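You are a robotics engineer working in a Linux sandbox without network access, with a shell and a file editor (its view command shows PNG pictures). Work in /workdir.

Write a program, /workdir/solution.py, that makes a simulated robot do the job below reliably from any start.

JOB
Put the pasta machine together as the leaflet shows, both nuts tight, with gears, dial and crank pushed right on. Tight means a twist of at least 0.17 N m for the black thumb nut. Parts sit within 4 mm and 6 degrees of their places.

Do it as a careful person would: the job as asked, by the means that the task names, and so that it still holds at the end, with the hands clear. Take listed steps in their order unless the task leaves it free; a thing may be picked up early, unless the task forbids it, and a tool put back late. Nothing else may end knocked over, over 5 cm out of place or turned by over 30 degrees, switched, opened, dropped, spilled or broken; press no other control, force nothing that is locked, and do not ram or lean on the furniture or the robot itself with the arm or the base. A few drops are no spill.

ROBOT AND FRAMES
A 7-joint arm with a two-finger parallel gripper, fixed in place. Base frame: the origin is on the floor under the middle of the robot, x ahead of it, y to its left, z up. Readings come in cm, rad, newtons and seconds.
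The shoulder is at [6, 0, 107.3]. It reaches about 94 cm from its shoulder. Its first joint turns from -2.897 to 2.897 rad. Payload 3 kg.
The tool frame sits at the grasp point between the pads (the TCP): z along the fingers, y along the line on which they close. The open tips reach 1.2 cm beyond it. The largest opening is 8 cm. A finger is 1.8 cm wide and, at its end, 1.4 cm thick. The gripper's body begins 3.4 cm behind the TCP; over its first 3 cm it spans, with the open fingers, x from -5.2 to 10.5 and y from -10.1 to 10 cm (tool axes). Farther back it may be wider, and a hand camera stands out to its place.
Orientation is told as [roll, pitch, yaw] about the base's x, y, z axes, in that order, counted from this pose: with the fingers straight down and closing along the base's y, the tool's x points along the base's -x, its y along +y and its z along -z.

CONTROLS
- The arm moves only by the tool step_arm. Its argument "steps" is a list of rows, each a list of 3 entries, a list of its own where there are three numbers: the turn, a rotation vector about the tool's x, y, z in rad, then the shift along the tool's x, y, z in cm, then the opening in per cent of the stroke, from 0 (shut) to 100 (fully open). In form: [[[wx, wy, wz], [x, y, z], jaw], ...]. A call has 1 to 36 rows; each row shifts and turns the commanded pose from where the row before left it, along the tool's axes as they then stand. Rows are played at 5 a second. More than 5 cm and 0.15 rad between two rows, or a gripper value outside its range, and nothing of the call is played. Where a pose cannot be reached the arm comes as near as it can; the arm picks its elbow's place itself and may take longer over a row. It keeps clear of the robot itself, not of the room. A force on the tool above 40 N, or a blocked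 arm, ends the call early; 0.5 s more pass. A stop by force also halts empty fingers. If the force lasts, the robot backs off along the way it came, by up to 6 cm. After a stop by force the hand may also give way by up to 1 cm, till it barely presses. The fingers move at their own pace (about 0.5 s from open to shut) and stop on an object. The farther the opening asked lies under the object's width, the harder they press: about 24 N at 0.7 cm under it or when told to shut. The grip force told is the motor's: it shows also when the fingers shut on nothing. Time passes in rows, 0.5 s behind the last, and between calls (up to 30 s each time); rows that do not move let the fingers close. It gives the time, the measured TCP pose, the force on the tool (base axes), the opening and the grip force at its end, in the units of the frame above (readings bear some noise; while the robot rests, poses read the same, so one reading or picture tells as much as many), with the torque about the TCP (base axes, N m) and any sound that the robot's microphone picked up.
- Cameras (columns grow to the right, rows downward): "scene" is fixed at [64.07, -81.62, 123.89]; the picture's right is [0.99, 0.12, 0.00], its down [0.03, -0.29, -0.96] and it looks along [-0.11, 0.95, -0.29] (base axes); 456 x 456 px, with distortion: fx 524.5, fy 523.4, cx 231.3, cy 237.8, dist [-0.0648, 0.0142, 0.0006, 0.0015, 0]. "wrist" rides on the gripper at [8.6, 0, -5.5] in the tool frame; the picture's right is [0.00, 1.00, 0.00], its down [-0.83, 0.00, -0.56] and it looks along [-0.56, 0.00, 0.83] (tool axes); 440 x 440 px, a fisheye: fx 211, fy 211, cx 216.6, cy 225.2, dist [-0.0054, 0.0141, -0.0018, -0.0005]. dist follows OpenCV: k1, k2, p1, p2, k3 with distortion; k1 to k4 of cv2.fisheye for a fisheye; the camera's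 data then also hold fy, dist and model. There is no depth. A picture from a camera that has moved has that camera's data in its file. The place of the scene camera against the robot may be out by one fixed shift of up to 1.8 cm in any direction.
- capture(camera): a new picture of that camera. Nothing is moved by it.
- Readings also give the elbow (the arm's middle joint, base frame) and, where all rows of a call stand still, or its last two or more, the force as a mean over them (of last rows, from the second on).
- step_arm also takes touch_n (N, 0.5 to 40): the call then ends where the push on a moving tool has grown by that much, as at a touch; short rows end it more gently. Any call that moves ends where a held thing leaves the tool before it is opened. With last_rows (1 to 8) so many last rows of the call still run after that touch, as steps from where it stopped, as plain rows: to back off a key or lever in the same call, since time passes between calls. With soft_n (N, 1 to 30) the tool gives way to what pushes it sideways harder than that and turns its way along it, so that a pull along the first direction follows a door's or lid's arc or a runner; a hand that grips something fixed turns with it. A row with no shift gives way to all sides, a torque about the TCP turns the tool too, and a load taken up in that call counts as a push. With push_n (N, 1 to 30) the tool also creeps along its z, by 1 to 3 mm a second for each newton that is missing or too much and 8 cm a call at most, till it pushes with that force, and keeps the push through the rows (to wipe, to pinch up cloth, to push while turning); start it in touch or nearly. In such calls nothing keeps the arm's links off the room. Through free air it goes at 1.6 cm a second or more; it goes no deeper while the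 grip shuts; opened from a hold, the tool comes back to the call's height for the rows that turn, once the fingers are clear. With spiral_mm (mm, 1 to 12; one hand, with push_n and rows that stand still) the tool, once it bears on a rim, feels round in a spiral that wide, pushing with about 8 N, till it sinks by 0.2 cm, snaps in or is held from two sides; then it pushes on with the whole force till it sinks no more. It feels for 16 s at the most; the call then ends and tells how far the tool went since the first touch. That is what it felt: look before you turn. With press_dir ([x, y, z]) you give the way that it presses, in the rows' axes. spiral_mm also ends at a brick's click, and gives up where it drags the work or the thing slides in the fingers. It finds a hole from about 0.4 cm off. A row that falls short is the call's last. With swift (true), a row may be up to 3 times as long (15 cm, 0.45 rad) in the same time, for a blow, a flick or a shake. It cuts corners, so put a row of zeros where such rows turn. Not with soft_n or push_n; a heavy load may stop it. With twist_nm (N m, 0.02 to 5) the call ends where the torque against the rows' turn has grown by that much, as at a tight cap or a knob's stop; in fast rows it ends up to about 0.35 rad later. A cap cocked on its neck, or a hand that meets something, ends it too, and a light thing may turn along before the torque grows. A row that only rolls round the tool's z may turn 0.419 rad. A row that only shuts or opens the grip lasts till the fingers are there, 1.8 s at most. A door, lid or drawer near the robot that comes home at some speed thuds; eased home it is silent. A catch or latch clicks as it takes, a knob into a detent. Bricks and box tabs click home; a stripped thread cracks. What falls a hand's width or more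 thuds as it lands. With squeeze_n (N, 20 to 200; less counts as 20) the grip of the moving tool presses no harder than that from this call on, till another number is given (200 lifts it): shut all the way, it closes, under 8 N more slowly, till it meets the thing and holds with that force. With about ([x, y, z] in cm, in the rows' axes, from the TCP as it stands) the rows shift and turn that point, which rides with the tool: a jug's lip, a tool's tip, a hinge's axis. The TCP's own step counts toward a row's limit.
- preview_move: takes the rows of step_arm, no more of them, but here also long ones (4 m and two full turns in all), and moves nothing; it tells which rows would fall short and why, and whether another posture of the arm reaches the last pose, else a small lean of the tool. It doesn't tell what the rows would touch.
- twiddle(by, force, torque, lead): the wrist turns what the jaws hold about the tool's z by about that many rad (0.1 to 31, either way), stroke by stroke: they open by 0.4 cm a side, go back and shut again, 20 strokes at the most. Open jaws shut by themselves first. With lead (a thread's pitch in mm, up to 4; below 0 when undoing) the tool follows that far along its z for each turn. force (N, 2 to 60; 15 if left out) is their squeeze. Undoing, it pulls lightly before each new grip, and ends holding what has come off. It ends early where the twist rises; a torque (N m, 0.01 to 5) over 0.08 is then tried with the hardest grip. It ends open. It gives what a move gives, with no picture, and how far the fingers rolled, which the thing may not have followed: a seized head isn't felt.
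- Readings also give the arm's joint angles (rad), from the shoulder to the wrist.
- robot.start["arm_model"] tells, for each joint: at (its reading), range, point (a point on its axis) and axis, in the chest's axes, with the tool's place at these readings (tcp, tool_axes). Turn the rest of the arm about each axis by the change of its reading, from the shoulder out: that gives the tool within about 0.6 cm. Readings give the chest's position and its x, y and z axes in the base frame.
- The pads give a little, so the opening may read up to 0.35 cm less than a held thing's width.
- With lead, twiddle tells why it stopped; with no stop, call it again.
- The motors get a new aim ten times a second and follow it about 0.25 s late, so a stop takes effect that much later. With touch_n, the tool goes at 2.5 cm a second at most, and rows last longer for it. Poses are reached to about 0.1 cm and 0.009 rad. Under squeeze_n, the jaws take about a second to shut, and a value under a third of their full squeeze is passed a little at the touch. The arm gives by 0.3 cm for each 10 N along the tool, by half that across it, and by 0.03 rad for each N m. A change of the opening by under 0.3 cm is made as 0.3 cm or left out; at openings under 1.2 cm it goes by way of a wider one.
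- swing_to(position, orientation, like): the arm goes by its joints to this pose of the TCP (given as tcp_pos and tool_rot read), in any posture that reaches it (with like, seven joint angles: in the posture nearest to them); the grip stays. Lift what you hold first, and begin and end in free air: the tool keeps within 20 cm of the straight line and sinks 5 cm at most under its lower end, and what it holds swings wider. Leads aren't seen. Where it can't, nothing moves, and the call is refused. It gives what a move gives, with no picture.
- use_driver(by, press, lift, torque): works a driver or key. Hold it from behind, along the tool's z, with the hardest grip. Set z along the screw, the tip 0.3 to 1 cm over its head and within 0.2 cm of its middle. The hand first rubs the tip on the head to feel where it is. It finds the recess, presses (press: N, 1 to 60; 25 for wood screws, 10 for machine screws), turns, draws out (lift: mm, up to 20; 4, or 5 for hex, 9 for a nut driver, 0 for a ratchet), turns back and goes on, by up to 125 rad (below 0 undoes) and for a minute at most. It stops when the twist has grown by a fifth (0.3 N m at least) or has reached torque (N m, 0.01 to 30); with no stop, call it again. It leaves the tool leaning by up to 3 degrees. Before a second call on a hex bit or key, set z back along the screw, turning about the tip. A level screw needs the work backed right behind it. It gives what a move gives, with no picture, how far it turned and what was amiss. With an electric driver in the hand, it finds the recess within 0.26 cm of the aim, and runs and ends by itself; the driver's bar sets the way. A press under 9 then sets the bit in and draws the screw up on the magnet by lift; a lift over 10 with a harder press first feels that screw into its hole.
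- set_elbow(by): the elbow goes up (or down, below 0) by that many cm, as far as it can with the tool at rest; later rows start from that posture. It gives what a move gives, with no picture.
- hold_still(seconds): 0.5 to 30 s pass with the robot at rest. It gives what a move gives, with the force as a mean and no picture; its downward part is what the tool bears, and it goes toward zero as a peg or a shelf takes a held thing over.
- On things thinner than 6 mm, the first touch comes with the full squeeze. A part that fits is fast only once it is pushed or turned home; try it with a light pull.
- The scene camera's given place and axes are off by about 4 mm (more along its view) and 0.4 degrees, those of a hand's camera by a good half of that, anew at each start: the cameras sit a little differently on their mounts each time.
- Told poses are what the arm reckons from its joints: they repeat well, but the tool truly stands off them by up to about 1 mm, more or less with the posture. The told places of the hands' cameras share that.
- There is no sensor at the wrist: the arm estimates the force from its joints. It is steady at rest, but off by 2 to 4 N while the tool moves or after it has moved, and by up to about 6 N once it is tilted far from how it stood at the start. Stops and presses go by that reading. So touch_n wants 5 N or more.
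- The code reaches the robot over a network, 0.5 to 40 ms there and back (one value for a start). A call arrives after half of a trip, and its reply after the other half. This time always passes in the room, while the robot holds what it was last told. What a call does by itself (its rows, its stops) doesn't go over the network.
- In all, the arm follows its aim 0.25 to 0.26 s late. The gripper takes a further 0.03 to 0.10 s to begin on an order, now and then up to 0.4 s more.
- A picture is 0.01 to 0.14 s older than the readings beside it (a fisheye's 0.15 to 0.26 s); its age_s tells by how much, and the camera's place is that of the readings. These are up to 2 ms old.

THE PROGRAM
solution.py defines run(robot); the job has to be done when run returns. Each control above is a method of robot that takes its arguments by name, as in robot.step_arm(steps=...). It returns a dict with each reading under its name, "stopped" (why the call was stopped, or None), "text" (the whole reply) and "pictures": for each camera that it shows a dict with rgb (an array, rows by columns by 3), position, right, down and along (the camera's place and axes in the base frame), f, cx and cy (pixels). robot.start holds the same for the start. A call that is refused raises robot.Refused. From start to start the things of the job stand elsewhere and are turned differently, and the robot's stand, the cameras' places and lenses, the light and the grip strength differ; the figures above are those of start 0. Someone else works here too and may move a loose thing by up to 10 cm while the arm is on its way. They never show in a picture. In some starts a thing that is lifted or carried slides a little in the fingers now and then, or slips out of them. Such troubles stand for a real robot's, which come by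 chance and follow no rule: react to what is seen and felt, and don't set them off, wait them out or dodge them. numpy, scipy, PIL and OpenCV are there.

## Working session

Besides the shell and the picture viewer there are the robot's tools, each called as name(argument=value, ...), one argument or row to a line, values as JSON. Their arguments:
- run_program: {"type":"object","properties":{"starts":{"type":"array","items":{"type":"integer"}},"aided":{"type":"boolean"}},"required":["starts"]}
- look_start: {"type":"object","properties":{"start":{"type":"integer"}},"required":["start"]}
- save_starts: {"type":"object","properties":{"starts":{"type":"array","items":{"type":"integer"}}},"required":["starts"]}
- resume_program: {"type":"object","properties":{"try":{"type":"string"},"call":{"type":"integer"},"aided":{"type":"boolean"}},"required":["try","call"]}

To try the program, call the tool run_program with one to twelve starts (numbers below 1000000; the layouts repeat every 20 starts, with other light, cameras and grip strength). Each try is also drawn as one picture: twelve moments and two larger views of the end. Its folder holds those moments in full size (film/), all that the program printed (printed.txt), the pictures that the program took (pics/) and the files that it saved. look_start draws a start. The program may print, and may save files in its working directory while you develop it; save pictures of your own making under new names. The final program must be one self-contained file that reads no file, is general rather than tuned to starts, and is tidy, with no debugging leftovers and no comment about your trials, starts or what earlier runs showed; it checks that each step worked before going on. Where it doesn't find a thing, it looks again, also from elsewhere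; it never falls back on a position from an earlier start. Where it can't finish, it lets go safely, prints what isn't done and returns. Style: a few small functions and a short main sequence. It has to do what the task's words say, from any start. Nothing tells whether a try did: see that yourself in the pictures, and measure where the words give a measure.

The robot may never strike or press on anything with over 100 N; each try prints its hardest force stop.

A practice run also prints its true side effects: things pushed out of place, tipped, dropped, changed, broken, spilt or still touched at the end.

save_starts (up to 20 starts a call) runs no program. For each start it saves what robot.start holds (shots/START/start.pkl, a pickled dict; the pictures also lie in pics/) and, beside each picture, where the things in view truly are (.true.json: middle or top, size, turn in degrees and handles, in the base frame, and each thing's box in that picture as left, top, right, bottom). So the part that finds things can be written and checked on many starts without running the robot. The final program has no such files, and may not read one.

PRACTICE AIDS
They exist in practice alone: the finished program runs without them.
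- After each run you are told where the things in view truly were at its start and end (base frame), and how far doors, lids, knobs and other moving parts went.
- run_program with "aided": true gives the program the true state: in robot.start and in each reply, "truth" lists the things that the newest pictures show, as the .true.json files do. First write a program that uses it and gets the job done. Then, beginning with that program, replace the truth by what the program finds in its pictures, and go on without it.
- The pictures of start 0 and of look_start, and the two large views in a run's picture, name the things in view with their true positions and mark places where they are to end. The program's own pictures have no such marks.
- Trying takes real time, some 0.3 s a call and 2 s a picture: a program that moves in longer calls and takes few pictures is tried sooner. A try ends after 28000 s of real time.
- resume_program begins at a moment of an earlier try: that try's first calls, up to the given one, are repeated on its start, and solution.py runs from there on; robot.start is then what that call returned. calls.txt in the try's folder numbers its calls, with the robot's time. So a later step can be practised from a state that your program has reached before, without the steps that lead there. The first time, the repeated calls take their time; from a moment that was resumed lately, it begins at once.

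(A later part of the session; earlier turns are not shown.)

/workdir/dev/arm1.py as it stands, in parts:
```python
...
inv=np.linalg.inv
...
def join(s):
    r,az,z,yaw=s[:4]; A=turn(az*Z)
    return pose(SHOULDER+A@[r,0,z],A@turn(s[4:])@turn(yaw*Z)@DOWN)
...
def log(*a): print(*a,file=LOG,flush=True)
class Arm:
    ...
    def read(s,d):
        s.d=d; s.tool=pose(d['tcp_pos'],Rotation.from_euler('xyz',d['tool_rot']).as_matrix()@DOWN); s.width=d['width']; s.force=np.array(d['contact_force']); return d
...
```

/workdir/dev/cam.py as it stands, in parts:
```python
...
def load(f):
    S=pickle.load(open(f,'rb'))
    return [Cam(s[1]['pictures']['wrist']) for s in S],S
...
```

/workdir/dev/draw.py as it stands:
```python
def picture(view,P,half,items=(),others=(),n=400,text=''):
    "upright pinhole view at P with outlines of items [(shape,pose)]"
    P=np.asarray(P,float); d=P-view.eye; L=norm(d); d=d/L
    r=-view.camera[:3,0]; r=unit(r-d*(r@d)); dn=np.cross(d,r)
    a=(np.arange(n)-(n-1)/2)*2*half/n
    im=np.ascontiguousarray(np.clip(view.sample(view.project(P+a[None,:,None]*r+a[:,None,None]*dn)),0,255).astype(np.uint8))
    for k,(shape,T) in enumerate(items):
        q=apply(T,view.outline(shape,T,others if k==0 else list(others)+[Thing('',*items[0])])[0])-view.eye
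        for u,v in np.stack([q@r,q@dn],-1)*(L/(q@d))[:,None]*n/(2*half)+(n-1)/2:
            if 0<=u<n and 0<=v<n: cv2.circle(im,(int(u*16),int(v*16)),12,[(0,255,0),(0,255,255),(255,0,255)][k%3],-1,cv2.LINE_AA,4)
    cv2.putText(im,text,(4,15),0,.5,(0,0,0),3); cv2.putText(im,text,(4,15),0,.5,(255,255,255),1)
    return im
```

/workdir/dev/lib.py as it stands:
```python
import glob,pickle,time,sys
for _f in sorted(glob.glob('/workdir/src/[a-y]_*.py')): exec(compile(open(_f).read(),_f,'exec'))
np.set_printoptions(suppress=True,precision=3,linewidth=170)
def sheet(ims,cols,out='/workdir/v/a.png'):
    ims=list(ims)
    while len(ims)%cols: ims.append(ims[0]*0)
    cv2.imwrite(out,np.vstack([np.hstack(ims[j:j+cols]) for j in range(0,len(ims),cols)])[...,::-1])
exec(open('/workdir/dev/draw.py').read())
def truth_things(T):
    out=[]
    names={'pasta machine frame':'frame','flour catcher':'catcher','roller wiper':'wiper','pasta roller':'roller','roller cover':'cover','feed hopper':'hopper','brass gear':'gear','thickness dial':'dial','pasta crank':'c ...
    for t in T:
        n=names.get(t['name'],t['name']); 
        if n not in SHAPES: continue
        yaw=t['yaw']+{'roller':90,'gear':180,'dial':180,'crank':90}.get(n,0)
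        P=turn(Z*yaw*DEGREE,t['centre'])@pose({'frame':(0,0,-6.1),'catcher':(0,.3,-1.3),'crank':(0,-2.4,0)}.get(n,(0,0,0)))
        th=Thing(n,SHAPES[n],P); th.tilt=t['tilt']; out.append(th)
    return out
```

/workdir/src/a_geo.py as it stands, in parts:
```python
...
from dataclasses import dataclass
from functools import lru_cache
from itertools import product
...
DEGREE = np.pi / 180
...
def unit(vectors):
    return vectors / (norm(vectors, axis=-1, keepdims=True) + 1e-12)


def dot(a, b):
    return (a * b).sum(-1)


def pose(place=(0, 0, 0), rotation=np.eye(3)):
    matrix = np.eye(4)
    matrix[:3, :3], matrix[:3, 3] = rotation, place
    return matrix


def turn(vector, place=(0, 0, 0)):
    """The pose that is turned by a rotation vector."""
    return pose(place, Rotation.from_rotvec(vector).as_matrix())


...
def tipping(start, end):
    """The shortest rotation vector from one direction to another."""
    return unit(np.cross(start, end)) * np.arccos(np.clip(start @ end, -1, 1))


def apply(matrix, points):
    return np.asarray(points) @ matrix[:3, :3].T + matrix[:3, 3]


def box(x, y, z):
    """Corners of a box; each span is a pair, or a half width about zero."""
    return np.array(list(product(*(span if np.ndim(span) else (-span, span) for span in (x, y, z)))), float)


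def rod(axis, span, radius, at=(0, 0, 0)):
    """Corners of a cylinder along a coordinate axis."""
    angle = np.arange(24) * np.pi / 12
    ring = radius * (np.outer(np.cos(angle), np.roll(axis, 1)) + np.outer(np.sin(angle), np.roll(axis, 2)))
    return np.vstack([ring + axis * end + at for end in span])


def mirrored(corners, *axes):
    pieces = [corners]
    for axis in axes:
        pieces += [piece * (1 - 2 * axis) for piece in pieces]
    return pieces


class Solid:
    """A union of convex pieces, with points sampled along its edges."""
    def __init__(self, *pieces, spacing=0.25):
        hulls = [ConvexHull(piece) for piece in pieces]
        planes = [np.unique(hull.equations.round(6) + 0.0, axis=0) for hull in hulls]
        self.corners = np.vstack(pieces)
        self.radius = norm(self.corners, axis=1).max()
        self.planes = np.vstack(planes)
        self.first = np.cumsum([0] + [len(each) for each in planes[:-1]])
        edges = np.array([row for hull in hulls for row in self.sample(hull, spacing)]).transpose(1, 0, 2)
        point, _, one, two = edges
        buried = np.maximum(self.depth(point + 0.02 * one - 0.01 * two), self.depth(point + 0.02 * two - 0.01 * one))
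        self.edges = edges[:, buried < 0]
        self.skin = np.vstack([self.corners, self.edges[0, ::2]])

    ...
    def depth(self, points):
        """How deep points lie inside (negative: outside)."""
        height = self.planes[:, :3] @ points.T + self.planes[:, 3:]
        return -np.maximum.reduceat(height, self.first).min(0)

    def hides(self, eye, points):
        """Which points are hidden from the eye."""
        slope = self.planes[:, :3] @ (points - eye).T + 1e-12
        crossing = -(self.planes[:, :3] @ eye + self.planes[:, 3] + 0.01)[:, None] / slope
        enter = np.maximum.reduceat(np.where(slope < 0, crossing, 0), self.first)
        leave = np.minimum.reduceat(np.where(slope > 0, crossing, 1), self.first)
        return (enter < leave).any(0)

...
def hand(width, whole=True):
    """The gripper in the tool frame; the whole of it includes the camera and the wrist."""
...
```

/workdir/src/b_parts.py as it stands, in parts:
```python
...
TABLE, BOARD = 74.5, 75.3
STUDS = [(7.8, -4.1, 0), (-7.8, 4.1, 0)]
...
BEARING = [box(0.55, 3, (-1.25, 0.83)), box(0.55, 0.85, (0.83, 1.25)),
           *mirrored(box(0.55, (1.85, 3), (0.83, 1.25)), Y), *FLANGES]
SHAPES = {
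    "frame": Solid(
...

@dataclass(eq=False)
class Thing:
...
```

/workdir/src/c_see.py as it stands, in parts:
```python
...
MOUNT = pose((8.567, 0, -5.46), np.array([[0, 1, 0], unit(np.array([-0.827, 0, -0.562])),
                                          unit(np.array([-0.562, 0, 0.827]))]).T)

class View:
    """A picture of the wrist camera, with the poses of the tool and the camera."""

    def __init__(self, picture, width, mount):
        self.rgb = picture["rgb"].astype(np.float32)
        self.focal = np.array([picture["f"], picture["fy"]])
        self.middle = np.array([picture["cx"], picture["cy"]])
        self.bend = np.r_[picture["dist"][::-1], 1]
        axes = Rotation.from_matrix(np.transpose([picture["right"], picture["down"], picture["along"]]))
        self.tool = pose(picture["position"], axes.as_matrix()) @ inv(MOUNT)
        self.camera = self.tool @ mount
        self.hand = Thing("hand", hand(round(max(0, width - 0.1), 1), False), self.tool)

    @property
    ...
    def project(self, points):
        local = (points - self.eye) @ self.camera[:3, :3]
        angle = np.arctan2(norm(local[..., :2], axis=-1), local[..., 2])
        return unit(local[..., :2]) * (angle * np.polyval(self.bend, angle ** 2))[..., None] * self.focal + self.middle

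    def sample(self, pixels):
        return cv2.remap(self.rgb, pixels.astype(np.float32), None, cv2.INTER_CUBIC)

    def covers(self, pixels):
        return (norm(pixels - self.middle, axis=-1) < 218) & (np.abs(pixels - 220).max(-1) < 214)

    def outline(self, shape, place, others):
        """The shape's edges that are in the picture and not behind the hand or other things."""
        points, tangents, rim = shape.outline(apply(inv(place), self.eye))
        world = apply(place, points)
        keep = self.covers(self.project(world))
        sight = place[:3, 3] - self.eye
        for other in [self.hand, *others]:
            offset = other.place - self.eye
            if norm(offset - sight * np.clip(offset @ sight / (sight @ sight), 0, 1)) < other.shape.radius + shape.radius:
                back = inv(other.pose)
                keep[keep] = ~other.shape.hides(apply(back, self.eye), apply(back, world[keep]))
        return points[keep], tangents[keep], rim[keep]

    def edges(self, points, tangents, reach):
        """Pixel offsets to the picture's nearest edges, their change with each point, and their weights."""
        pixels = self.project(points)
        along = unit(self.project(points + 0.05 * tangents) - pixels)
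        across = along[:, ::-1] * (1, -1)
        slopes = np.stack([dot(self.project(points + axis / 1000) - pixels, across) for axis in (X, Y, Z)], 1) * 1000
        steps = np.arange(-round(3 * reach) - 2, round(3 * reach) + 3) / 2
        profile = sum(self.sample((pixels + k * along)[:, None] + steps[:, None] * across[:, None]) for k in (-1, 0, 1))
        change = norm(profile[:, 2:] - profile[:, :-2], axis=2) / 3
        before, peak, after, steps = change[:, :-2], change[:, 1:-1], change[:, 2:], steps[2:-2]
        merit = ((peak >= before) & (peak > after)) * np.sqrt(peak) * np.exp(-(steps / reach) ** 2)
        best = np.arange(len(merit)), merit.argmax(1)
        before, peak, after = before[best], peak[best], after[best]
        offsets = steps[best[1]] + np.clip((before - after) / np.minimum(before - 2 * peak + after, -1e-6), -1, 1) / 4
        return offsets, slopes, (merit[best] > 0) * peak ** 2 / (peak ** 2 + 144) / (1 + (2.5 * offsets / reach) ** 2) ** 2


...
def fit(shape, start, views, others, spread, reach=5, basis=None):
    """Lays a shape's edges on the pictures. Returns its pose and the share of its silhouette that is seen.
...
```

View /workdir/v/a.png

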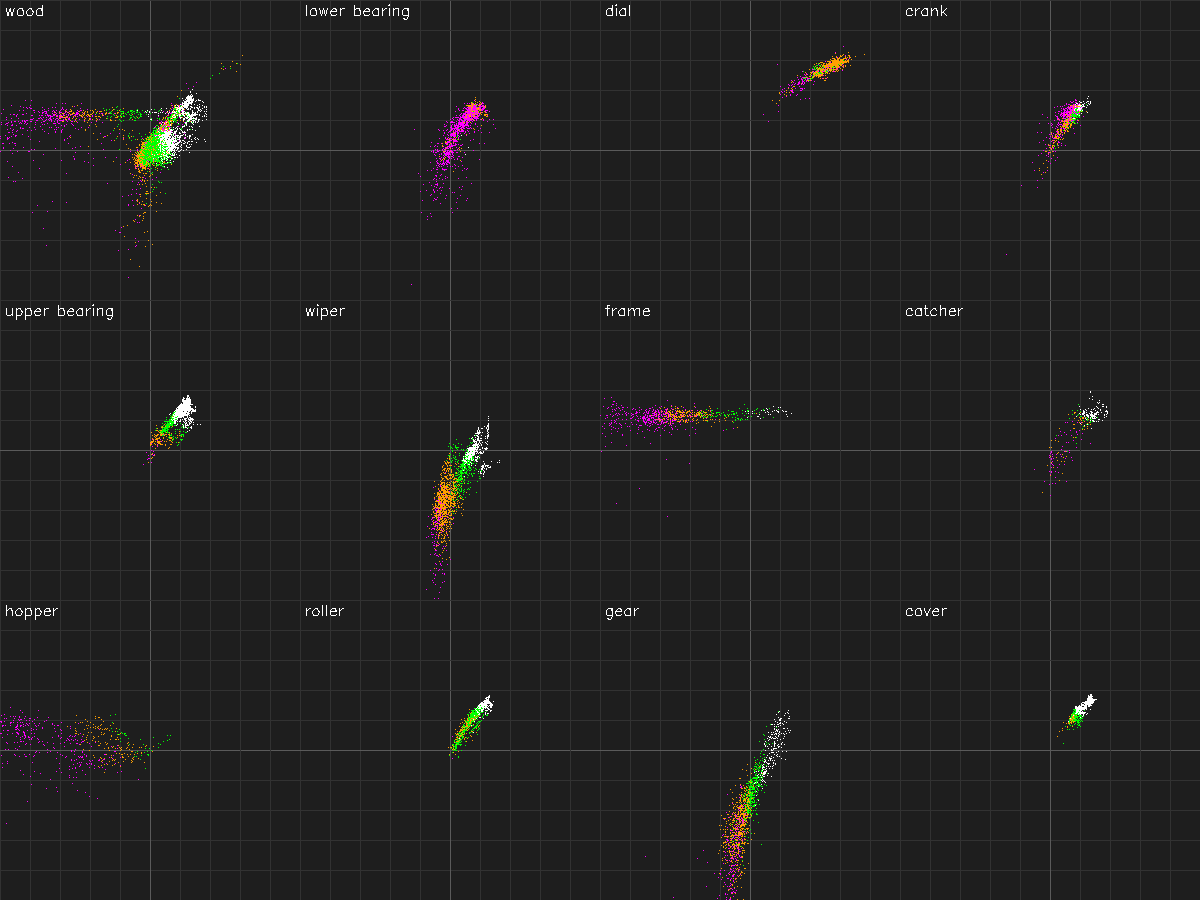

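```bash
cd /workdir/src; python3 - <<'E'
s=open('b_parts.py').read()
i=s.index('SHAPES = {'); j=s.index('@dataclass')
s=s[:i]+'''HALF_TURN = [pose(), turn(Z * np.pi)]


def spun(axis, step=15):
    return [turn(axis * angle * DEGREE) for angle in range(0, 360, step)]


@dataclass(eq=False)
class Kind:
    """A sort of part: how it looks, how it may lie and where it may be pinched."""
    name: str
    colour: str
    shape: Solid
    pinches: tuple = ()         # each a point, the closing direction and the width
    ups: tuple = (Z,)           # its directions that may point up at rest, the usual one first
    twins: tuple = (pose(),)    # the turns that make no difference to it
    fixture: tuple = ()         # the corners of the stand that it comes on


@dataclass(eq=False)
class Thing:
    kind: Kind
    pose: np.ndarray

    @property
    def shape(self):
        return self.kind.shape

    @property
    def place(self):
        return self.pose[:3, 3]


FRAME = Kind("frame", "red", Solid(
    box(9.98, 6.48, (0, 1.2)), *mirrored(box((7.32, 8.28), 4.97, (1.2, 5.08)), X),
    *mirrored(np.vstack([box((7.32, 8.28), (3.07, 4.97), (5.08, 9.78)),
                         box((7.32, 8.28), (3.2, 4.97), (9.78, 10.1))]), X, Y),
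    *(rod(Z, (10.1, 12.18), 0.3, stud) for stud in STUDS),
    *mirrored(box((6.62, 7.32), (1.25, 1.5), (3.7, 4.83)), X, Y),
    *mirrored(box((6.62, 7.32), (2.1, 2.36), (3.7, 4.83)), X, Y)))
CATCHER = Kind("flour catcher", "grey", Solid(
    box(6.4, 5, (0, 0.15)), *mirrored(box(6.4, (4.85, 5), (0.15, 1.6)), Y),
    *mirrored(box((6.25, 6.4), 4.85, (0.15, 1.6)), X), box(1.5, (-5.6, -5), (0.4, 2.6))),
    [((0, -5.3, 2.6), Y, 0.6)])
WIPER = Kind("wiper", "yellow", Solid(box(7.2, 0.2, 1.1)),
             [((x, 0, 0.7), Y, 0.4) for x in (0, -2.5, 2.5, -5, 5)], fixture=[box(5, 0.7, (-1.1, -0.3))])
LOWER = Kind("lower bearing", "black", Solid(*BEARING, spacing=0.15),
             [((0, 0, 0.6), X, 1.1), ((0, 0, 0.3), Y, 7.2)], (Z, X, -X, -Z), HALF_TURN)
UPPER = Kind("upper bearing", "white", Solid(*(piece * (1, 1, -1) for piece in BEARING), spacing=0.15),
             [((0, 0, 0.85), X, 1.1), ((0, 0, 0.3), Y, 7.2)], (Z, X, -X, -Z), HALF_TURN)
ROLLER = Kind("roller", "grey", Solid(rod(X, (-6.8, 6.8), 1.25), rod(X, (-11, 11), 0.4), spacing=0.35),
              [((0, 0, 0), Y, 2.5)], twins=spun(X), fixture=[box(5.5, 1.3, (-1.65, -0.8))])
COVER = Kind("cover", "grey", Solid(
    *mirrored(box((6.82, 8.8), 5.1, 0.3), X), *mirrored(box(6.82, (1.3, 2.6), 0.3), Y),
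    *mirrored(box((5.57, 6.82), 1.3, 0.3), X), *(rod(Z, (-0.3, 0.33), 0.38, stud) for stud in STUDS)),
    [((0, 0, 0), Y, 5.2)], (Z, -Z))
NUT = Kind("thumb nut", "black", Solid(
    rod(Z, (-0.16, 0.8), 1.28), rod(Z, (-0.8, -0.16), 0.65), rod(Z, (0, 0.83), 0.36), spacing=0.15),
    [((0, 0, 0.3), Y, 2.55)], (Z, X, -Z), spun(Z))
HOPPER = Kind("hopper", "red", Solid(
    *mirrored(box(5.5, (2.12, 2.4), (0.19, 1.9)), Y),
    *mirrored(np.vstack([box(5.5, (2.12, 2.4), (0.18, 0.19)), box(5.5, (1.1, 1.38), (-1.25, -1.24))]), Y),
    *mirrored(np.vstack([box((5.22, 5.5), 2.12, (0.19, 1.9)), box((5.22, 5.5), 1.1, (-1.25, -1.24))]), X),
    *mirrored(box(5.5, (0.7, 0.92), (-1.9, -1.24)), Y)),
    [((0, 0, 1.3), Y, 4.8), ((5.36, 0, 1.3), X, 0.28), ((-5.36, 0, 1.3), X, 0.28)])
GEAR = Kind("gear", "brass", Solid(
    rod(X, (-1.1, 0.1), 1.28), rod(X, (0.1, 1.1), 0.75), rod(X, (-1.13, 1.13), 0.43), spacing=0.15),
    [((1.25, 0, 0), Y, 1.5), ((-0.3, 0, 0), Y, 2.55)], (Z, X, -X), spun(X), [box((-1.1, 0.1), 1.3, (-1.65, -0.8))])
DIAL = Kind("dial", "blue", Solid(rod(X, (-1.4, 1.4), 1.6), rod(X, (0, 1.43), 0.48), spacing=0.15),
            [((-0.2, 0, 0), Y, 3.2)], (Z, -X, X), spun(X), [box(1, 1.6, (-1.9, -1))])
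CRANK = Kind("crank", "black", Solid(
    rod(X, (0.1, 3.9), 0.8), box((0.1, 0.6), (0, 5.3), 0.57), rod(X, (-3.9, 0.1), 0.78, (0, 4.8, 0)), spacing=0.15),
    [((1.9, 0, 0), spin[:3, 1], 1.6) for spin in spun(X)[:12]], (Z, -Z))
STOCK = {CATCHER: 1, COVER: 1, ROLLER: 2, HOPPER: 1, DIAL: 1, CRANK: 1, WIPER: 2, GEAR: 2, LOWER: 2, UPPER: 2, NUT: 2}


'''
open('b_parts.py','w').write(s)
s=open('c_see.py').read()
s=s.replace('''        self.hand = Thing("hand", hand(round(max(0, width - 0.1), 1), False), self.tool)
''','''        self.hand = Thing(Kind("hand", "", hand(round(max(0, width - 0.1), 1), False)), self.tool)
''')
s=s.replace('''    def sample(self, pixels):
        return cv2.remap(self.rgb, pixels.astype(np.float32), None, cv2.INTER_CUBIC)
''','''    @cached_property
    def colours(self):
        """For each colour how surely each pixel has it, judged against the wood in the picture."""
        rgb = cv2.GaussianBlur(self.rgb, (0, 0), 0.6) + 3
        red, green, blue = rgb.transpose(2, 0, 1)
        wood = (red > 1.6 * blue) & (green > 0.55 * red) & (green > 1.2 * blue) & (red > 90)
        red, green, blue = np.log(rgb / np.median(rgb[wood], 0) if wood.any() else rgb / 150).transpose(2, 0, 1)
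        greenish, bluish = green - red, blue - green
        neutral = ramp(greenish, -0.3, -0.1) * ramp(greenish, 0.55, 0.4)
        grey = ramp(bluish, 0.1, 0.25) * neutral
        return {"red": ramp(greenish, -0.1, -0.35) * ramp(bluish, -0.3, -0.1), "blue": ramp(greenish, 0.35, 0.55),
                "black": ramp(bluish - red, 0.6, 0.9) * neutral, "grey": grey * ramp(red, -0.9, -0.6),
                "white": grey * ramp(red, -0.45, -0.2), "brass": ramp(bluish, -0.15, -0.4),
                "yellow": ramp(1.5 * greenish - bluish, 0.12, 0.3),
                "wood": ramp(abs(bluish - 0.05), 0.25, 0.15) * neutral * ramp(red, -0.8, -0.6)}

    def sample(self, pixels, colour=None):
        image = self.colours[colour] if colour else self.rgb
        return cv2.remap(image, pixels.astype(np.float32), None, cv2.INTER_CUBIC)
''')
s=s.replace('''class View:''','''def ramp(value, zero, one):
    return np.clip((value - zero) / (one - zero), 0, 1)


class View:''')
open('c_see.py','w').write(s)
s=open('a_geo.py').read()
s=s.replace("from functools import lru_cache","from functools import cached_property, lru_cache")
s=s.replace("        self.corners = np.vstack(pieces)\n","        self.pieces, self.corners = pieces, np.vstack(pieces)\n")
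s=s.replace('''    return unit(np.cross(start, end)) * np''','''    return unit(np.cross(start + 1e-9 * Y, end)) * np''')
open('a_geo.py','w').write(s)
E
cat > d_find.py <<'E'
# ---------------------------------------------------------------- finding

CELL = 0.25


def ground(centre, half, height):
    """A square grid of level points."""
    steps = np.arange(-half, half, CELL)
    return np.stack(np.meshgrid(centre[0] + steps, centre[1] + steps, height), -1)[:, :, 0]


def chart(views, grid, colour):
    """How surely the grid's points have the colour; near views count most."""
    total, weights = 0, 1e-9
    for view in views:
        pixels = view.project(grid)
        local = unit((grid - view.eye) @ view.tool[:3, :3])
        weight = view.covers(pixels) * (local[..., 2] > 0.33) * (30 / norm(grid - view.eye, axis=-1)) ** 8
        total, weights = total + weight * view.sample(pixels, colour), weights + weight
    return (total / weights).astype(np.float32)


def template(kind, attitude):
    """A filter that answers to the kind's footprint in its colour, with other colours round it."""
    half = int(kind.shape.radius / CELL) + 8
    inside = np.zeros((2 * half + 1,) * 2, np.uint8)
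    for piece in kind.shape.pieces[kind.painted]:
        corners = (apply(attitude, piece)[:, :2] / CELL + half) * 16
        cv2.fillConvexPoly(inside, cv2.convexHull(corners.astype(np.int32)), 1, shift=4)
    gap = cv2.distanceTransform(1 - inside, cv2.DIST_L2, 3) * CELL
    around = (gap > 0.5) & (gap < 1.4)
    return (inside / inside.sum() - around / around.sum()).astype(np.float32)


def resting(kind, up, heading, place):
    """The kind's pose on a level surface at the place."""
    attitude = turn(Z * heading) @ turn(tipping(up, Z))
    return pose(place - Z * apply(attitude, kind.shape.corners)[:, 2].min()) @ attitude


def guesses(kind, up, views, centre, half, count):
    """Yields the poses at which the kind's footprint matches the pictures best."""
    level = kind.shape.corners @ up
    grid = ground(centre, half, BOARD + (level.max() - level.min()) / 2 if kind is not FRAME else TABLE + 2)
    colours = chart(views, grid, kind.colour)
    headings = np.linspace(0, 2 * np.pi, 8 * int(2 + kind.shape.radius), endpoint=False)
    best, index = np.full(colours.shape, -1.0), np.zeros(colours.shape, int)
    for number, heading in enumerate(headings):
        match = cv2.filter2D(colours, -1, template(kind, turn(Z * heading) @ turn(tipping(up, Z))))
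        index[match > best], best = number, np.maximum(best, match)
    for _ in range(count):
        peak = np.unravel_index(best.argmax(), best.shape)
        if best[peak] < 0.2:
            return
        best[norm(grid - grid[peak], axis=-1) < 2] = -1
        for heading, height in product(headings[index[peak]] + np.array([0, np.pi]), (TABLE + 0.2, BOARD + 0.4)):
            yield resting(kind, up, heading, np.r_[grid[peak][:2], TABLE if kind is FRAME else height])


def nearest(views, place, count=3):
    seeing = [view for view in views if view.covers(view.project(place))]
    return sorted(seeing, key=lambda view: norm(view.eye - place))[:count]


def tint(thing, views, others):
    """The share of a thing's picture that has its colour."""
    pieces = thing.shape.pieces[thing.kind.painted]
    points = apply(thing.pose, np.vstack([0.3 * piece.mean(0) + 0.7 * piece for piece in pieces]))
    shares = [view.sample(view.project(points)[None], thing.kind.colour)[0][view.sees(points, others)] for view in views]
    return np.concatenate([[0], *shares]).mean()


def overlap(one, two):
    """How deep two things reach into each other (negative: the gap between them)."""
    gap = norm(one.place - two.place) - one.shape.radius - two.shape.radius
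    if gap > 1:
        return -gap
    return max(a.shape.depth(apply(inv(a.pose) @ b.pose, b.shape.skin)).max() for a, b in ((one, two), (two, one)))


def examine(kind, start, views, others, reach=6):
    """Fits a part near a pose. Returns how well it matches, and the part."""
    views = nearest(views, start[:3, 3])
    lean = 0.15 if kind.shape.radius < 5 else 0.02
    place, edges = fit(kind.shape, start, views, others, [0.5, 0.5, 0.5, lean, lean, 0.15], reach)
    thing = Thing(kind, place)
    lowest = apply(place, kind.shape.corners)[:, 2].min()
    sunk = max(0, TABLE - 0.2 - lowest)
    unusual = 0.03 * norm(tipping(place[2, :3], kind.ups[0]))
    return edges * min(1, 0.3 + 1.4 * tint(thing, views, others)) - sunk - unusual, thing


def search(kind, views, centre, half, others, count=1):
    """The best matches for a kind round a place, each with its score, apart from all known things."""
    starts = [start for up in kind.ups for start in guesses(kind, up, views, centre, half, count + 3)]
    found = []
    for score, thing in sorted((examine(kind, start, views, others) for start in starts), key=lambda pair: -pair[0]):
        rivals = others + [other for _, other in found]
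        if score > 0.3 and len(found) < count and all(overlap(thing, other) < 0.25 and norm(thing.place - other.place) > 1.2 for other in rivals):
            found.append((score, thing))
    return found


E
python3 - <<'E'
s=open('b_parts.py').read()
s=s.replace('''    fixture: tuple = ()         # the corners of the stand that it comes on
''','''    fixture: tuple = ()         # the stand that it comes on
    painted: slice = slice(None)    # the pieces that have its colour
''').replace("spun(X)[:12]], (Z, -Z))","spun(X)[:12]], (Z, -Z), painted=slice(2, 3))")
open('b_parts.py','w').write(s)
s=open('c_see.py').read()
i=s.index('    def outline(self, shape'); j=s.index('    def edges(')
s=s[:i]+'''    def sees(self, points, others):
        """Which points are in the picture and not behind the hand or other things."""
        keep = self.covers(self.project(points))
        sights = points - self.eye
        for other in [self.hand, *others]:
            offset = other.place - self.eye
            miss = offset - sights * np.clip(sights @ offset / dot(sights, sights), 0, 1)[:, None]
            near, back = keep & (norm(miss, axis=1) < other.shape.radius), inv(other.pose)
            if near.any():
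                keep[near] = ~other.shape.hides(apply(back, self.eye), apply(back, points[near]))
        return keep

    def outline(self, shape, place, others):
        points, tangents, rim = shape.outline(apply(inv(place), self.eye))
        keep = self.sees(apply(place, points), others)
        return points[keep], tangents[keep], rim[keep]

'''+s[j:]
open('c_see.py','w').write(s)
s=open('../dev/lib.py').read()
i=s.index('def truth_things')
s=s[:i]+'''KINDS={'pasta machine frame':FRAME,'flour catcher':CATCHER,'roller wiper':WIPER,'pasta roller':ROLLER,'roller cover':COVER,'feed hopper':HOPPER,'brass gear':GEAR,'thickness dial':DIAL,'pasta crank':CRANK,'lower bearing':LOWER,'upper bearing':UPPER}
def truth_things(T):
    out=[]
    for t in T:
        k=KINDS.get(t['name'])
        if k is None: continue
        yaw=t['yaw']+{ROLLER:90,GEAR:180,DIAL:180,CRANK:90}.get(k,0)
        P=turn(Z*yaw*DEGREE,t['centre'])@pose({FRAME:(0,0,-6.1),CATCHER:(0,.3,-1.3),CRANK:(0,-2.4,0)}.get(k,(0,0,0)))
        th=Thing(k,P); th.tilt=t['tilt']; out.append(th)
    return out
'''
open('../dev/lib.py','w').write(s)
s=open('../dev/draw.py').read()
s=s.replace("[Thing('',*items[0])]","[Thing(Kind('','',items[0][0]),items[0][1])]")
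open('../dev/draw.py','w').write(s)
E
cd ../dev; cat > t4.py <<'E'
from lib import *
cal=pickle.load(open('cal9.pkl','rb'))
for st in map(int,sys.argv[1:]):
    S=pickle.load(open(f'../runs/009_start{st}/shots.pkl','rb'))
    V=[View(s[1]['pictures']['wrist'],8,cal[st][0]) for s in S[:-1] if s[0]!='cal']
    TT=truth_things(S[-1][1]['truth']); t0=time.time()
    f=search(FRAME,[View(S[-1][1]['pictures']['wrist'],8,MOUNT)],S[-1][1]['tcp_pos'],55,[])
    print(st,'frame',[(round(s,2),(t.place-cal[st][1][:3,3]).round(1)) for s,t in f],'%.0fs'%(time.time()-t0))
    known=[Thing(FRAME,cal[st][1])]; out=[]
    for k,n in STOCK.items():
        r=search(k,V,known[0].place,58,known,n+1)
        for i,(s,t) in enumerate(r):
            c=[x for x in TT if x.kind is k]
            if c:
                x=min(c,key=lambda x:norm(x.place-t.place)); e='e%.1f y%.0f'%(norm(x.place-t.place),np.degrees(np.arctan2(*(inv(x.pose)@t.pose)[[1,0],0])))
            else: e='z%.1f'%t.place[2]
            out.append('%s%s %.2f %s t%.0f'%('(' if i>=n else '',k.name[:5],s,e,np.degrees(np.arccos(t.pose[2,2].clip(-1,1)))))
        if len(r)<n: out.append('MISSING '+k.name)
        known+=[t for s,t in r[:n]]
    print('  ',' | '.join(out),'%.0fs'%(time.time()-t0))
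E
python3 t4.py 0 1 & python3 t4.py 15 16 > o2.txt; wait; cat o2.txt
```

```text
0 frame [(np.float64(0.82), array([-0.5, -0.5, -0.1]))] 2s
   flour 0.89 e0.3 y-0 t1 | (flour 0.54 e1.7 y-1 t2 | cover 0.78 e0.2 y-0 t0 | (cover 0.48 e4.0 y-0 t0 | rolle 0.84 e0.2 y178 t0 | rolle 0.61 e2.8 y-2 t0 | hoppe 0.62 e0.3 y0 t2 | (hoppe 0.32 e2.4 y-170 t2 | dial 0.81 e0.1 y-176 t0 | (dial 0.37 e74.8 y21 t7 | crank 0.51 e0.5 y-2 t1 | (crank 0.41 e10.4 y175 t0 | wiper 0.94 e0.2 y180 t1 | wiper 0.84 e0.2 y180 t1 | (wiper 0.77 e2.3 y-180 t1 | gear 0.88 e0.2 y4 t1 | gear 0.68 e1.0 y82 t0 | (gear 0.30 e63.4 y98 t9 | lower 0.92 e0.1 y180 t10 | lower 0.85 e0.1 y0 t1 | (lower 0.48 e29.9 y155 t75 | upper 0.93 e0.2 y-0 t0 | upper 0.83 e0.3 y-0 t1 | (upper 0.44 e53.9 y133 t95 | thumb 0.92 z76.0 t1 | thumb 0.91 z75.7 t0 | (thumb 0.59 z75.3 t9 44s
1 frame [(np.float64(0.69), array([-0. , -0.2, -0.3]))] 2s
   flour 0.80 e0.2 y0 t1 | (flour 0.53 e1.8 y-180 t1 | cover 0.77 e0.1 y-180 t0 | (cover 0.34 e2.1 y0 t180 | rolle 0.77 e0.2 y-2 t0 | rolle 0.48 e0.5 y-3 t0 | hoppe 0.48 e0.2 y2 t1 | (hoppe 0.37 e2.2 y6 t1 | dial 0.61 e0.3 y89 t2 | crank 0.67 e0.1 y0 t0 | (crank 0.32 e5.0 y149 t0 | wiper 0.87 e0.8 y0 t0 | wiper 0.85 e0.2 y0 t0 | (wiper 0.74 e2.4 y-180 t0 | gear 0.72 e0.1 y3 t3 | gear 0.67 e0.2 y5 t1 | (gear 0.38 e81.2 y-3 t1 | lower 0.82 e0.1 y-0 t1 | lower 0.80 e0.1 y1 t2 | (lower 0.45 e90.0 y-143 t101 | upper 0.84 e0.2 y-0 t0 | upper 0.84 e0.2 y180 t0 | (upper 0.42 e44.7 y73 t84 | thumb 0.86 z76.0 t3 | thumb 0.73 z75.7 t90 | (thumb 0.46 z75.4 t2 43s
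15 frame [(np.float64(0.34), array([-2.1,  2.4, -0.1]))] 2s
   flour 0.86 e0.1 y-0 t1 | (flour 0.53 e1.8 y89 t5 | cover 0.80 e0.1 y180 t0 | (cover 0.56 e56.3 y-168 t1 | rolle 0.85 e0.1 y179 t1 | rolle 0.83 e0.1 y179 t1 | hoppe 0.59 e0.1 y-179 t1 | (hoppe 0.43 e2.2 y6 t1 | dial 0.63 e0.1 y15 t93 | (dial 0.45 e38.1 y126 t89 | crank 0.54 e1.0 y-8 t0 | (crank 0.34 e19.4 y44 t0 | wiper 0.94 e0.1 y-180 t0 | wiper 0.80 e0.7 y0 t2 | (wiper 0.64 e2.5 y1 t1 | gear 0.75 e0.2 y4 t1 | gear 0.55 e1.2 y63 t91 | (gear 0.50 e79.1 y-175 t2 | lower 0.82 e0.2 y-0 t2 | lower 0.51 e64.5 y41 t102 | (lower 0.49 e16.6 y-45 t107 | upper 0.84 e0.2 y180 t1 | upper 0.53 e0.6 y1 t11 | (upper 0.51 e49.4 y-159 t89 | thumb 0.97 z76.0 t4 | thumb 0.95 z76.1 t2 | (thumb 0.56 z75.5 t5 43s
16 frame [(np.float64(0.41), array([-2.3,  2.2,  0.1]))] 2s
   flour 0.72 e0.2 y0 t1 | (flour 0.54 e1.8 y-178 t1 | cover 0.75 e0.1 y-180 t0 | (cover 0.44 e3.8 y0 t0 | rolle 0.80 e0.1 y-2 t0 | rolle 0.79 e0.1 y-1 t0 | hoppe 0.64 e0.0 y0 t1 | (hoppe 0.39 e2.1 y178 t1 | dial 0.91 e0.1 y-178 t2 | crank 0.55 e1.2 y-4 t1 | (crank 0.35 e10.9 y-90 t0 | wiper 0.95 e0.1 y0 t0 | wiper 0.83 e1.7 y0 t0 | (wiper 0.82 e0.1 y-180 t1 | gear 0.75 e0.2 y2 t2 | gear 0.71 e0.2 y2 t0 | (gear 0.41 e80.4 y97 t4 | lower 0.79 e0.2 y-180 t1 | lower 0.72 e0.3 y-178 t3 | (lower 0.52 e36.3 y-76 t74 | upper 0.85 e0.2 y-0 t0 | upper 0.73 e0.1 y0 t11 | (upper 0.53 e34.4 y-93 t124 | thumb 0.86 z76.0 t5 | thumb 0.85 z76.1 t3 | (thumb 0.48 z76.4 t2 47s
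```

```bash
cd /workdir/dev; cat > t5.py <<'E'
from lib import *
D=pickle.load(open('D14.pkl','rb')); S=pickle.load(open('../runs/005_start14/shots.pkl','rb'))
V=[View(s[1]['pictures']['wrist'],8,MOUNT@D) for s in S]
ims=[]
for k,idx,P,half in ((HOPPER,[17,18,19],turn(Z*88*DEGREE,[66.3,-13,77.25]),7),(CRANK,[26,27,28],turn(Z*-91*DEGREE,[42.8,34.2,76.95])@pose([0,-2.4,0]),6),(DIAL,[29,30,31],turn(Z*-96*DEGREE,[35.8,32.3,77.25]),3),(ROLLER,[8,9,12],turn(Z*-93*DEGREE,[56.6,-37.1,76.95]),12)):
    vs=[V[i] for i in idx]
    if k is CRANK: P=max((fit(k.shape,P@pose([0,d,0]),vs,[],[.5]*3+[.1]*3,10) for d in (0,2.4)),key=lambda r:r[1])[0]
    T,s=fit(k.shape,P,vs,[],[.5]*3+[.1]*3,8); print(k.name,T[:3,3],s,tint(Thing(k,T),vs,[]))
    ims+=[picture(v,apply(T,[0,2.4*(k is CRANK),0]),half,[(k.shape,T)],n=380) for v in vs]
sheet([ims[i] for i in (0,3,6,9,1,4,7,10,2,5,8,11)],4)
E
python3 t5.py
```

```text
hopper [ 66.379 -12.929  77.365] 0.5380281690140845 0.8117224147426896
crank [42.925 34.369 77.04 ] 0.7421487603305785 0.9364147115649503
dial [35.843 32.44  77.327] 0.6785714285714286 0.9277353371174484
roller [ 56.722 -37.149  76.983] 0.5778781038374717 0.6871793107392635
```

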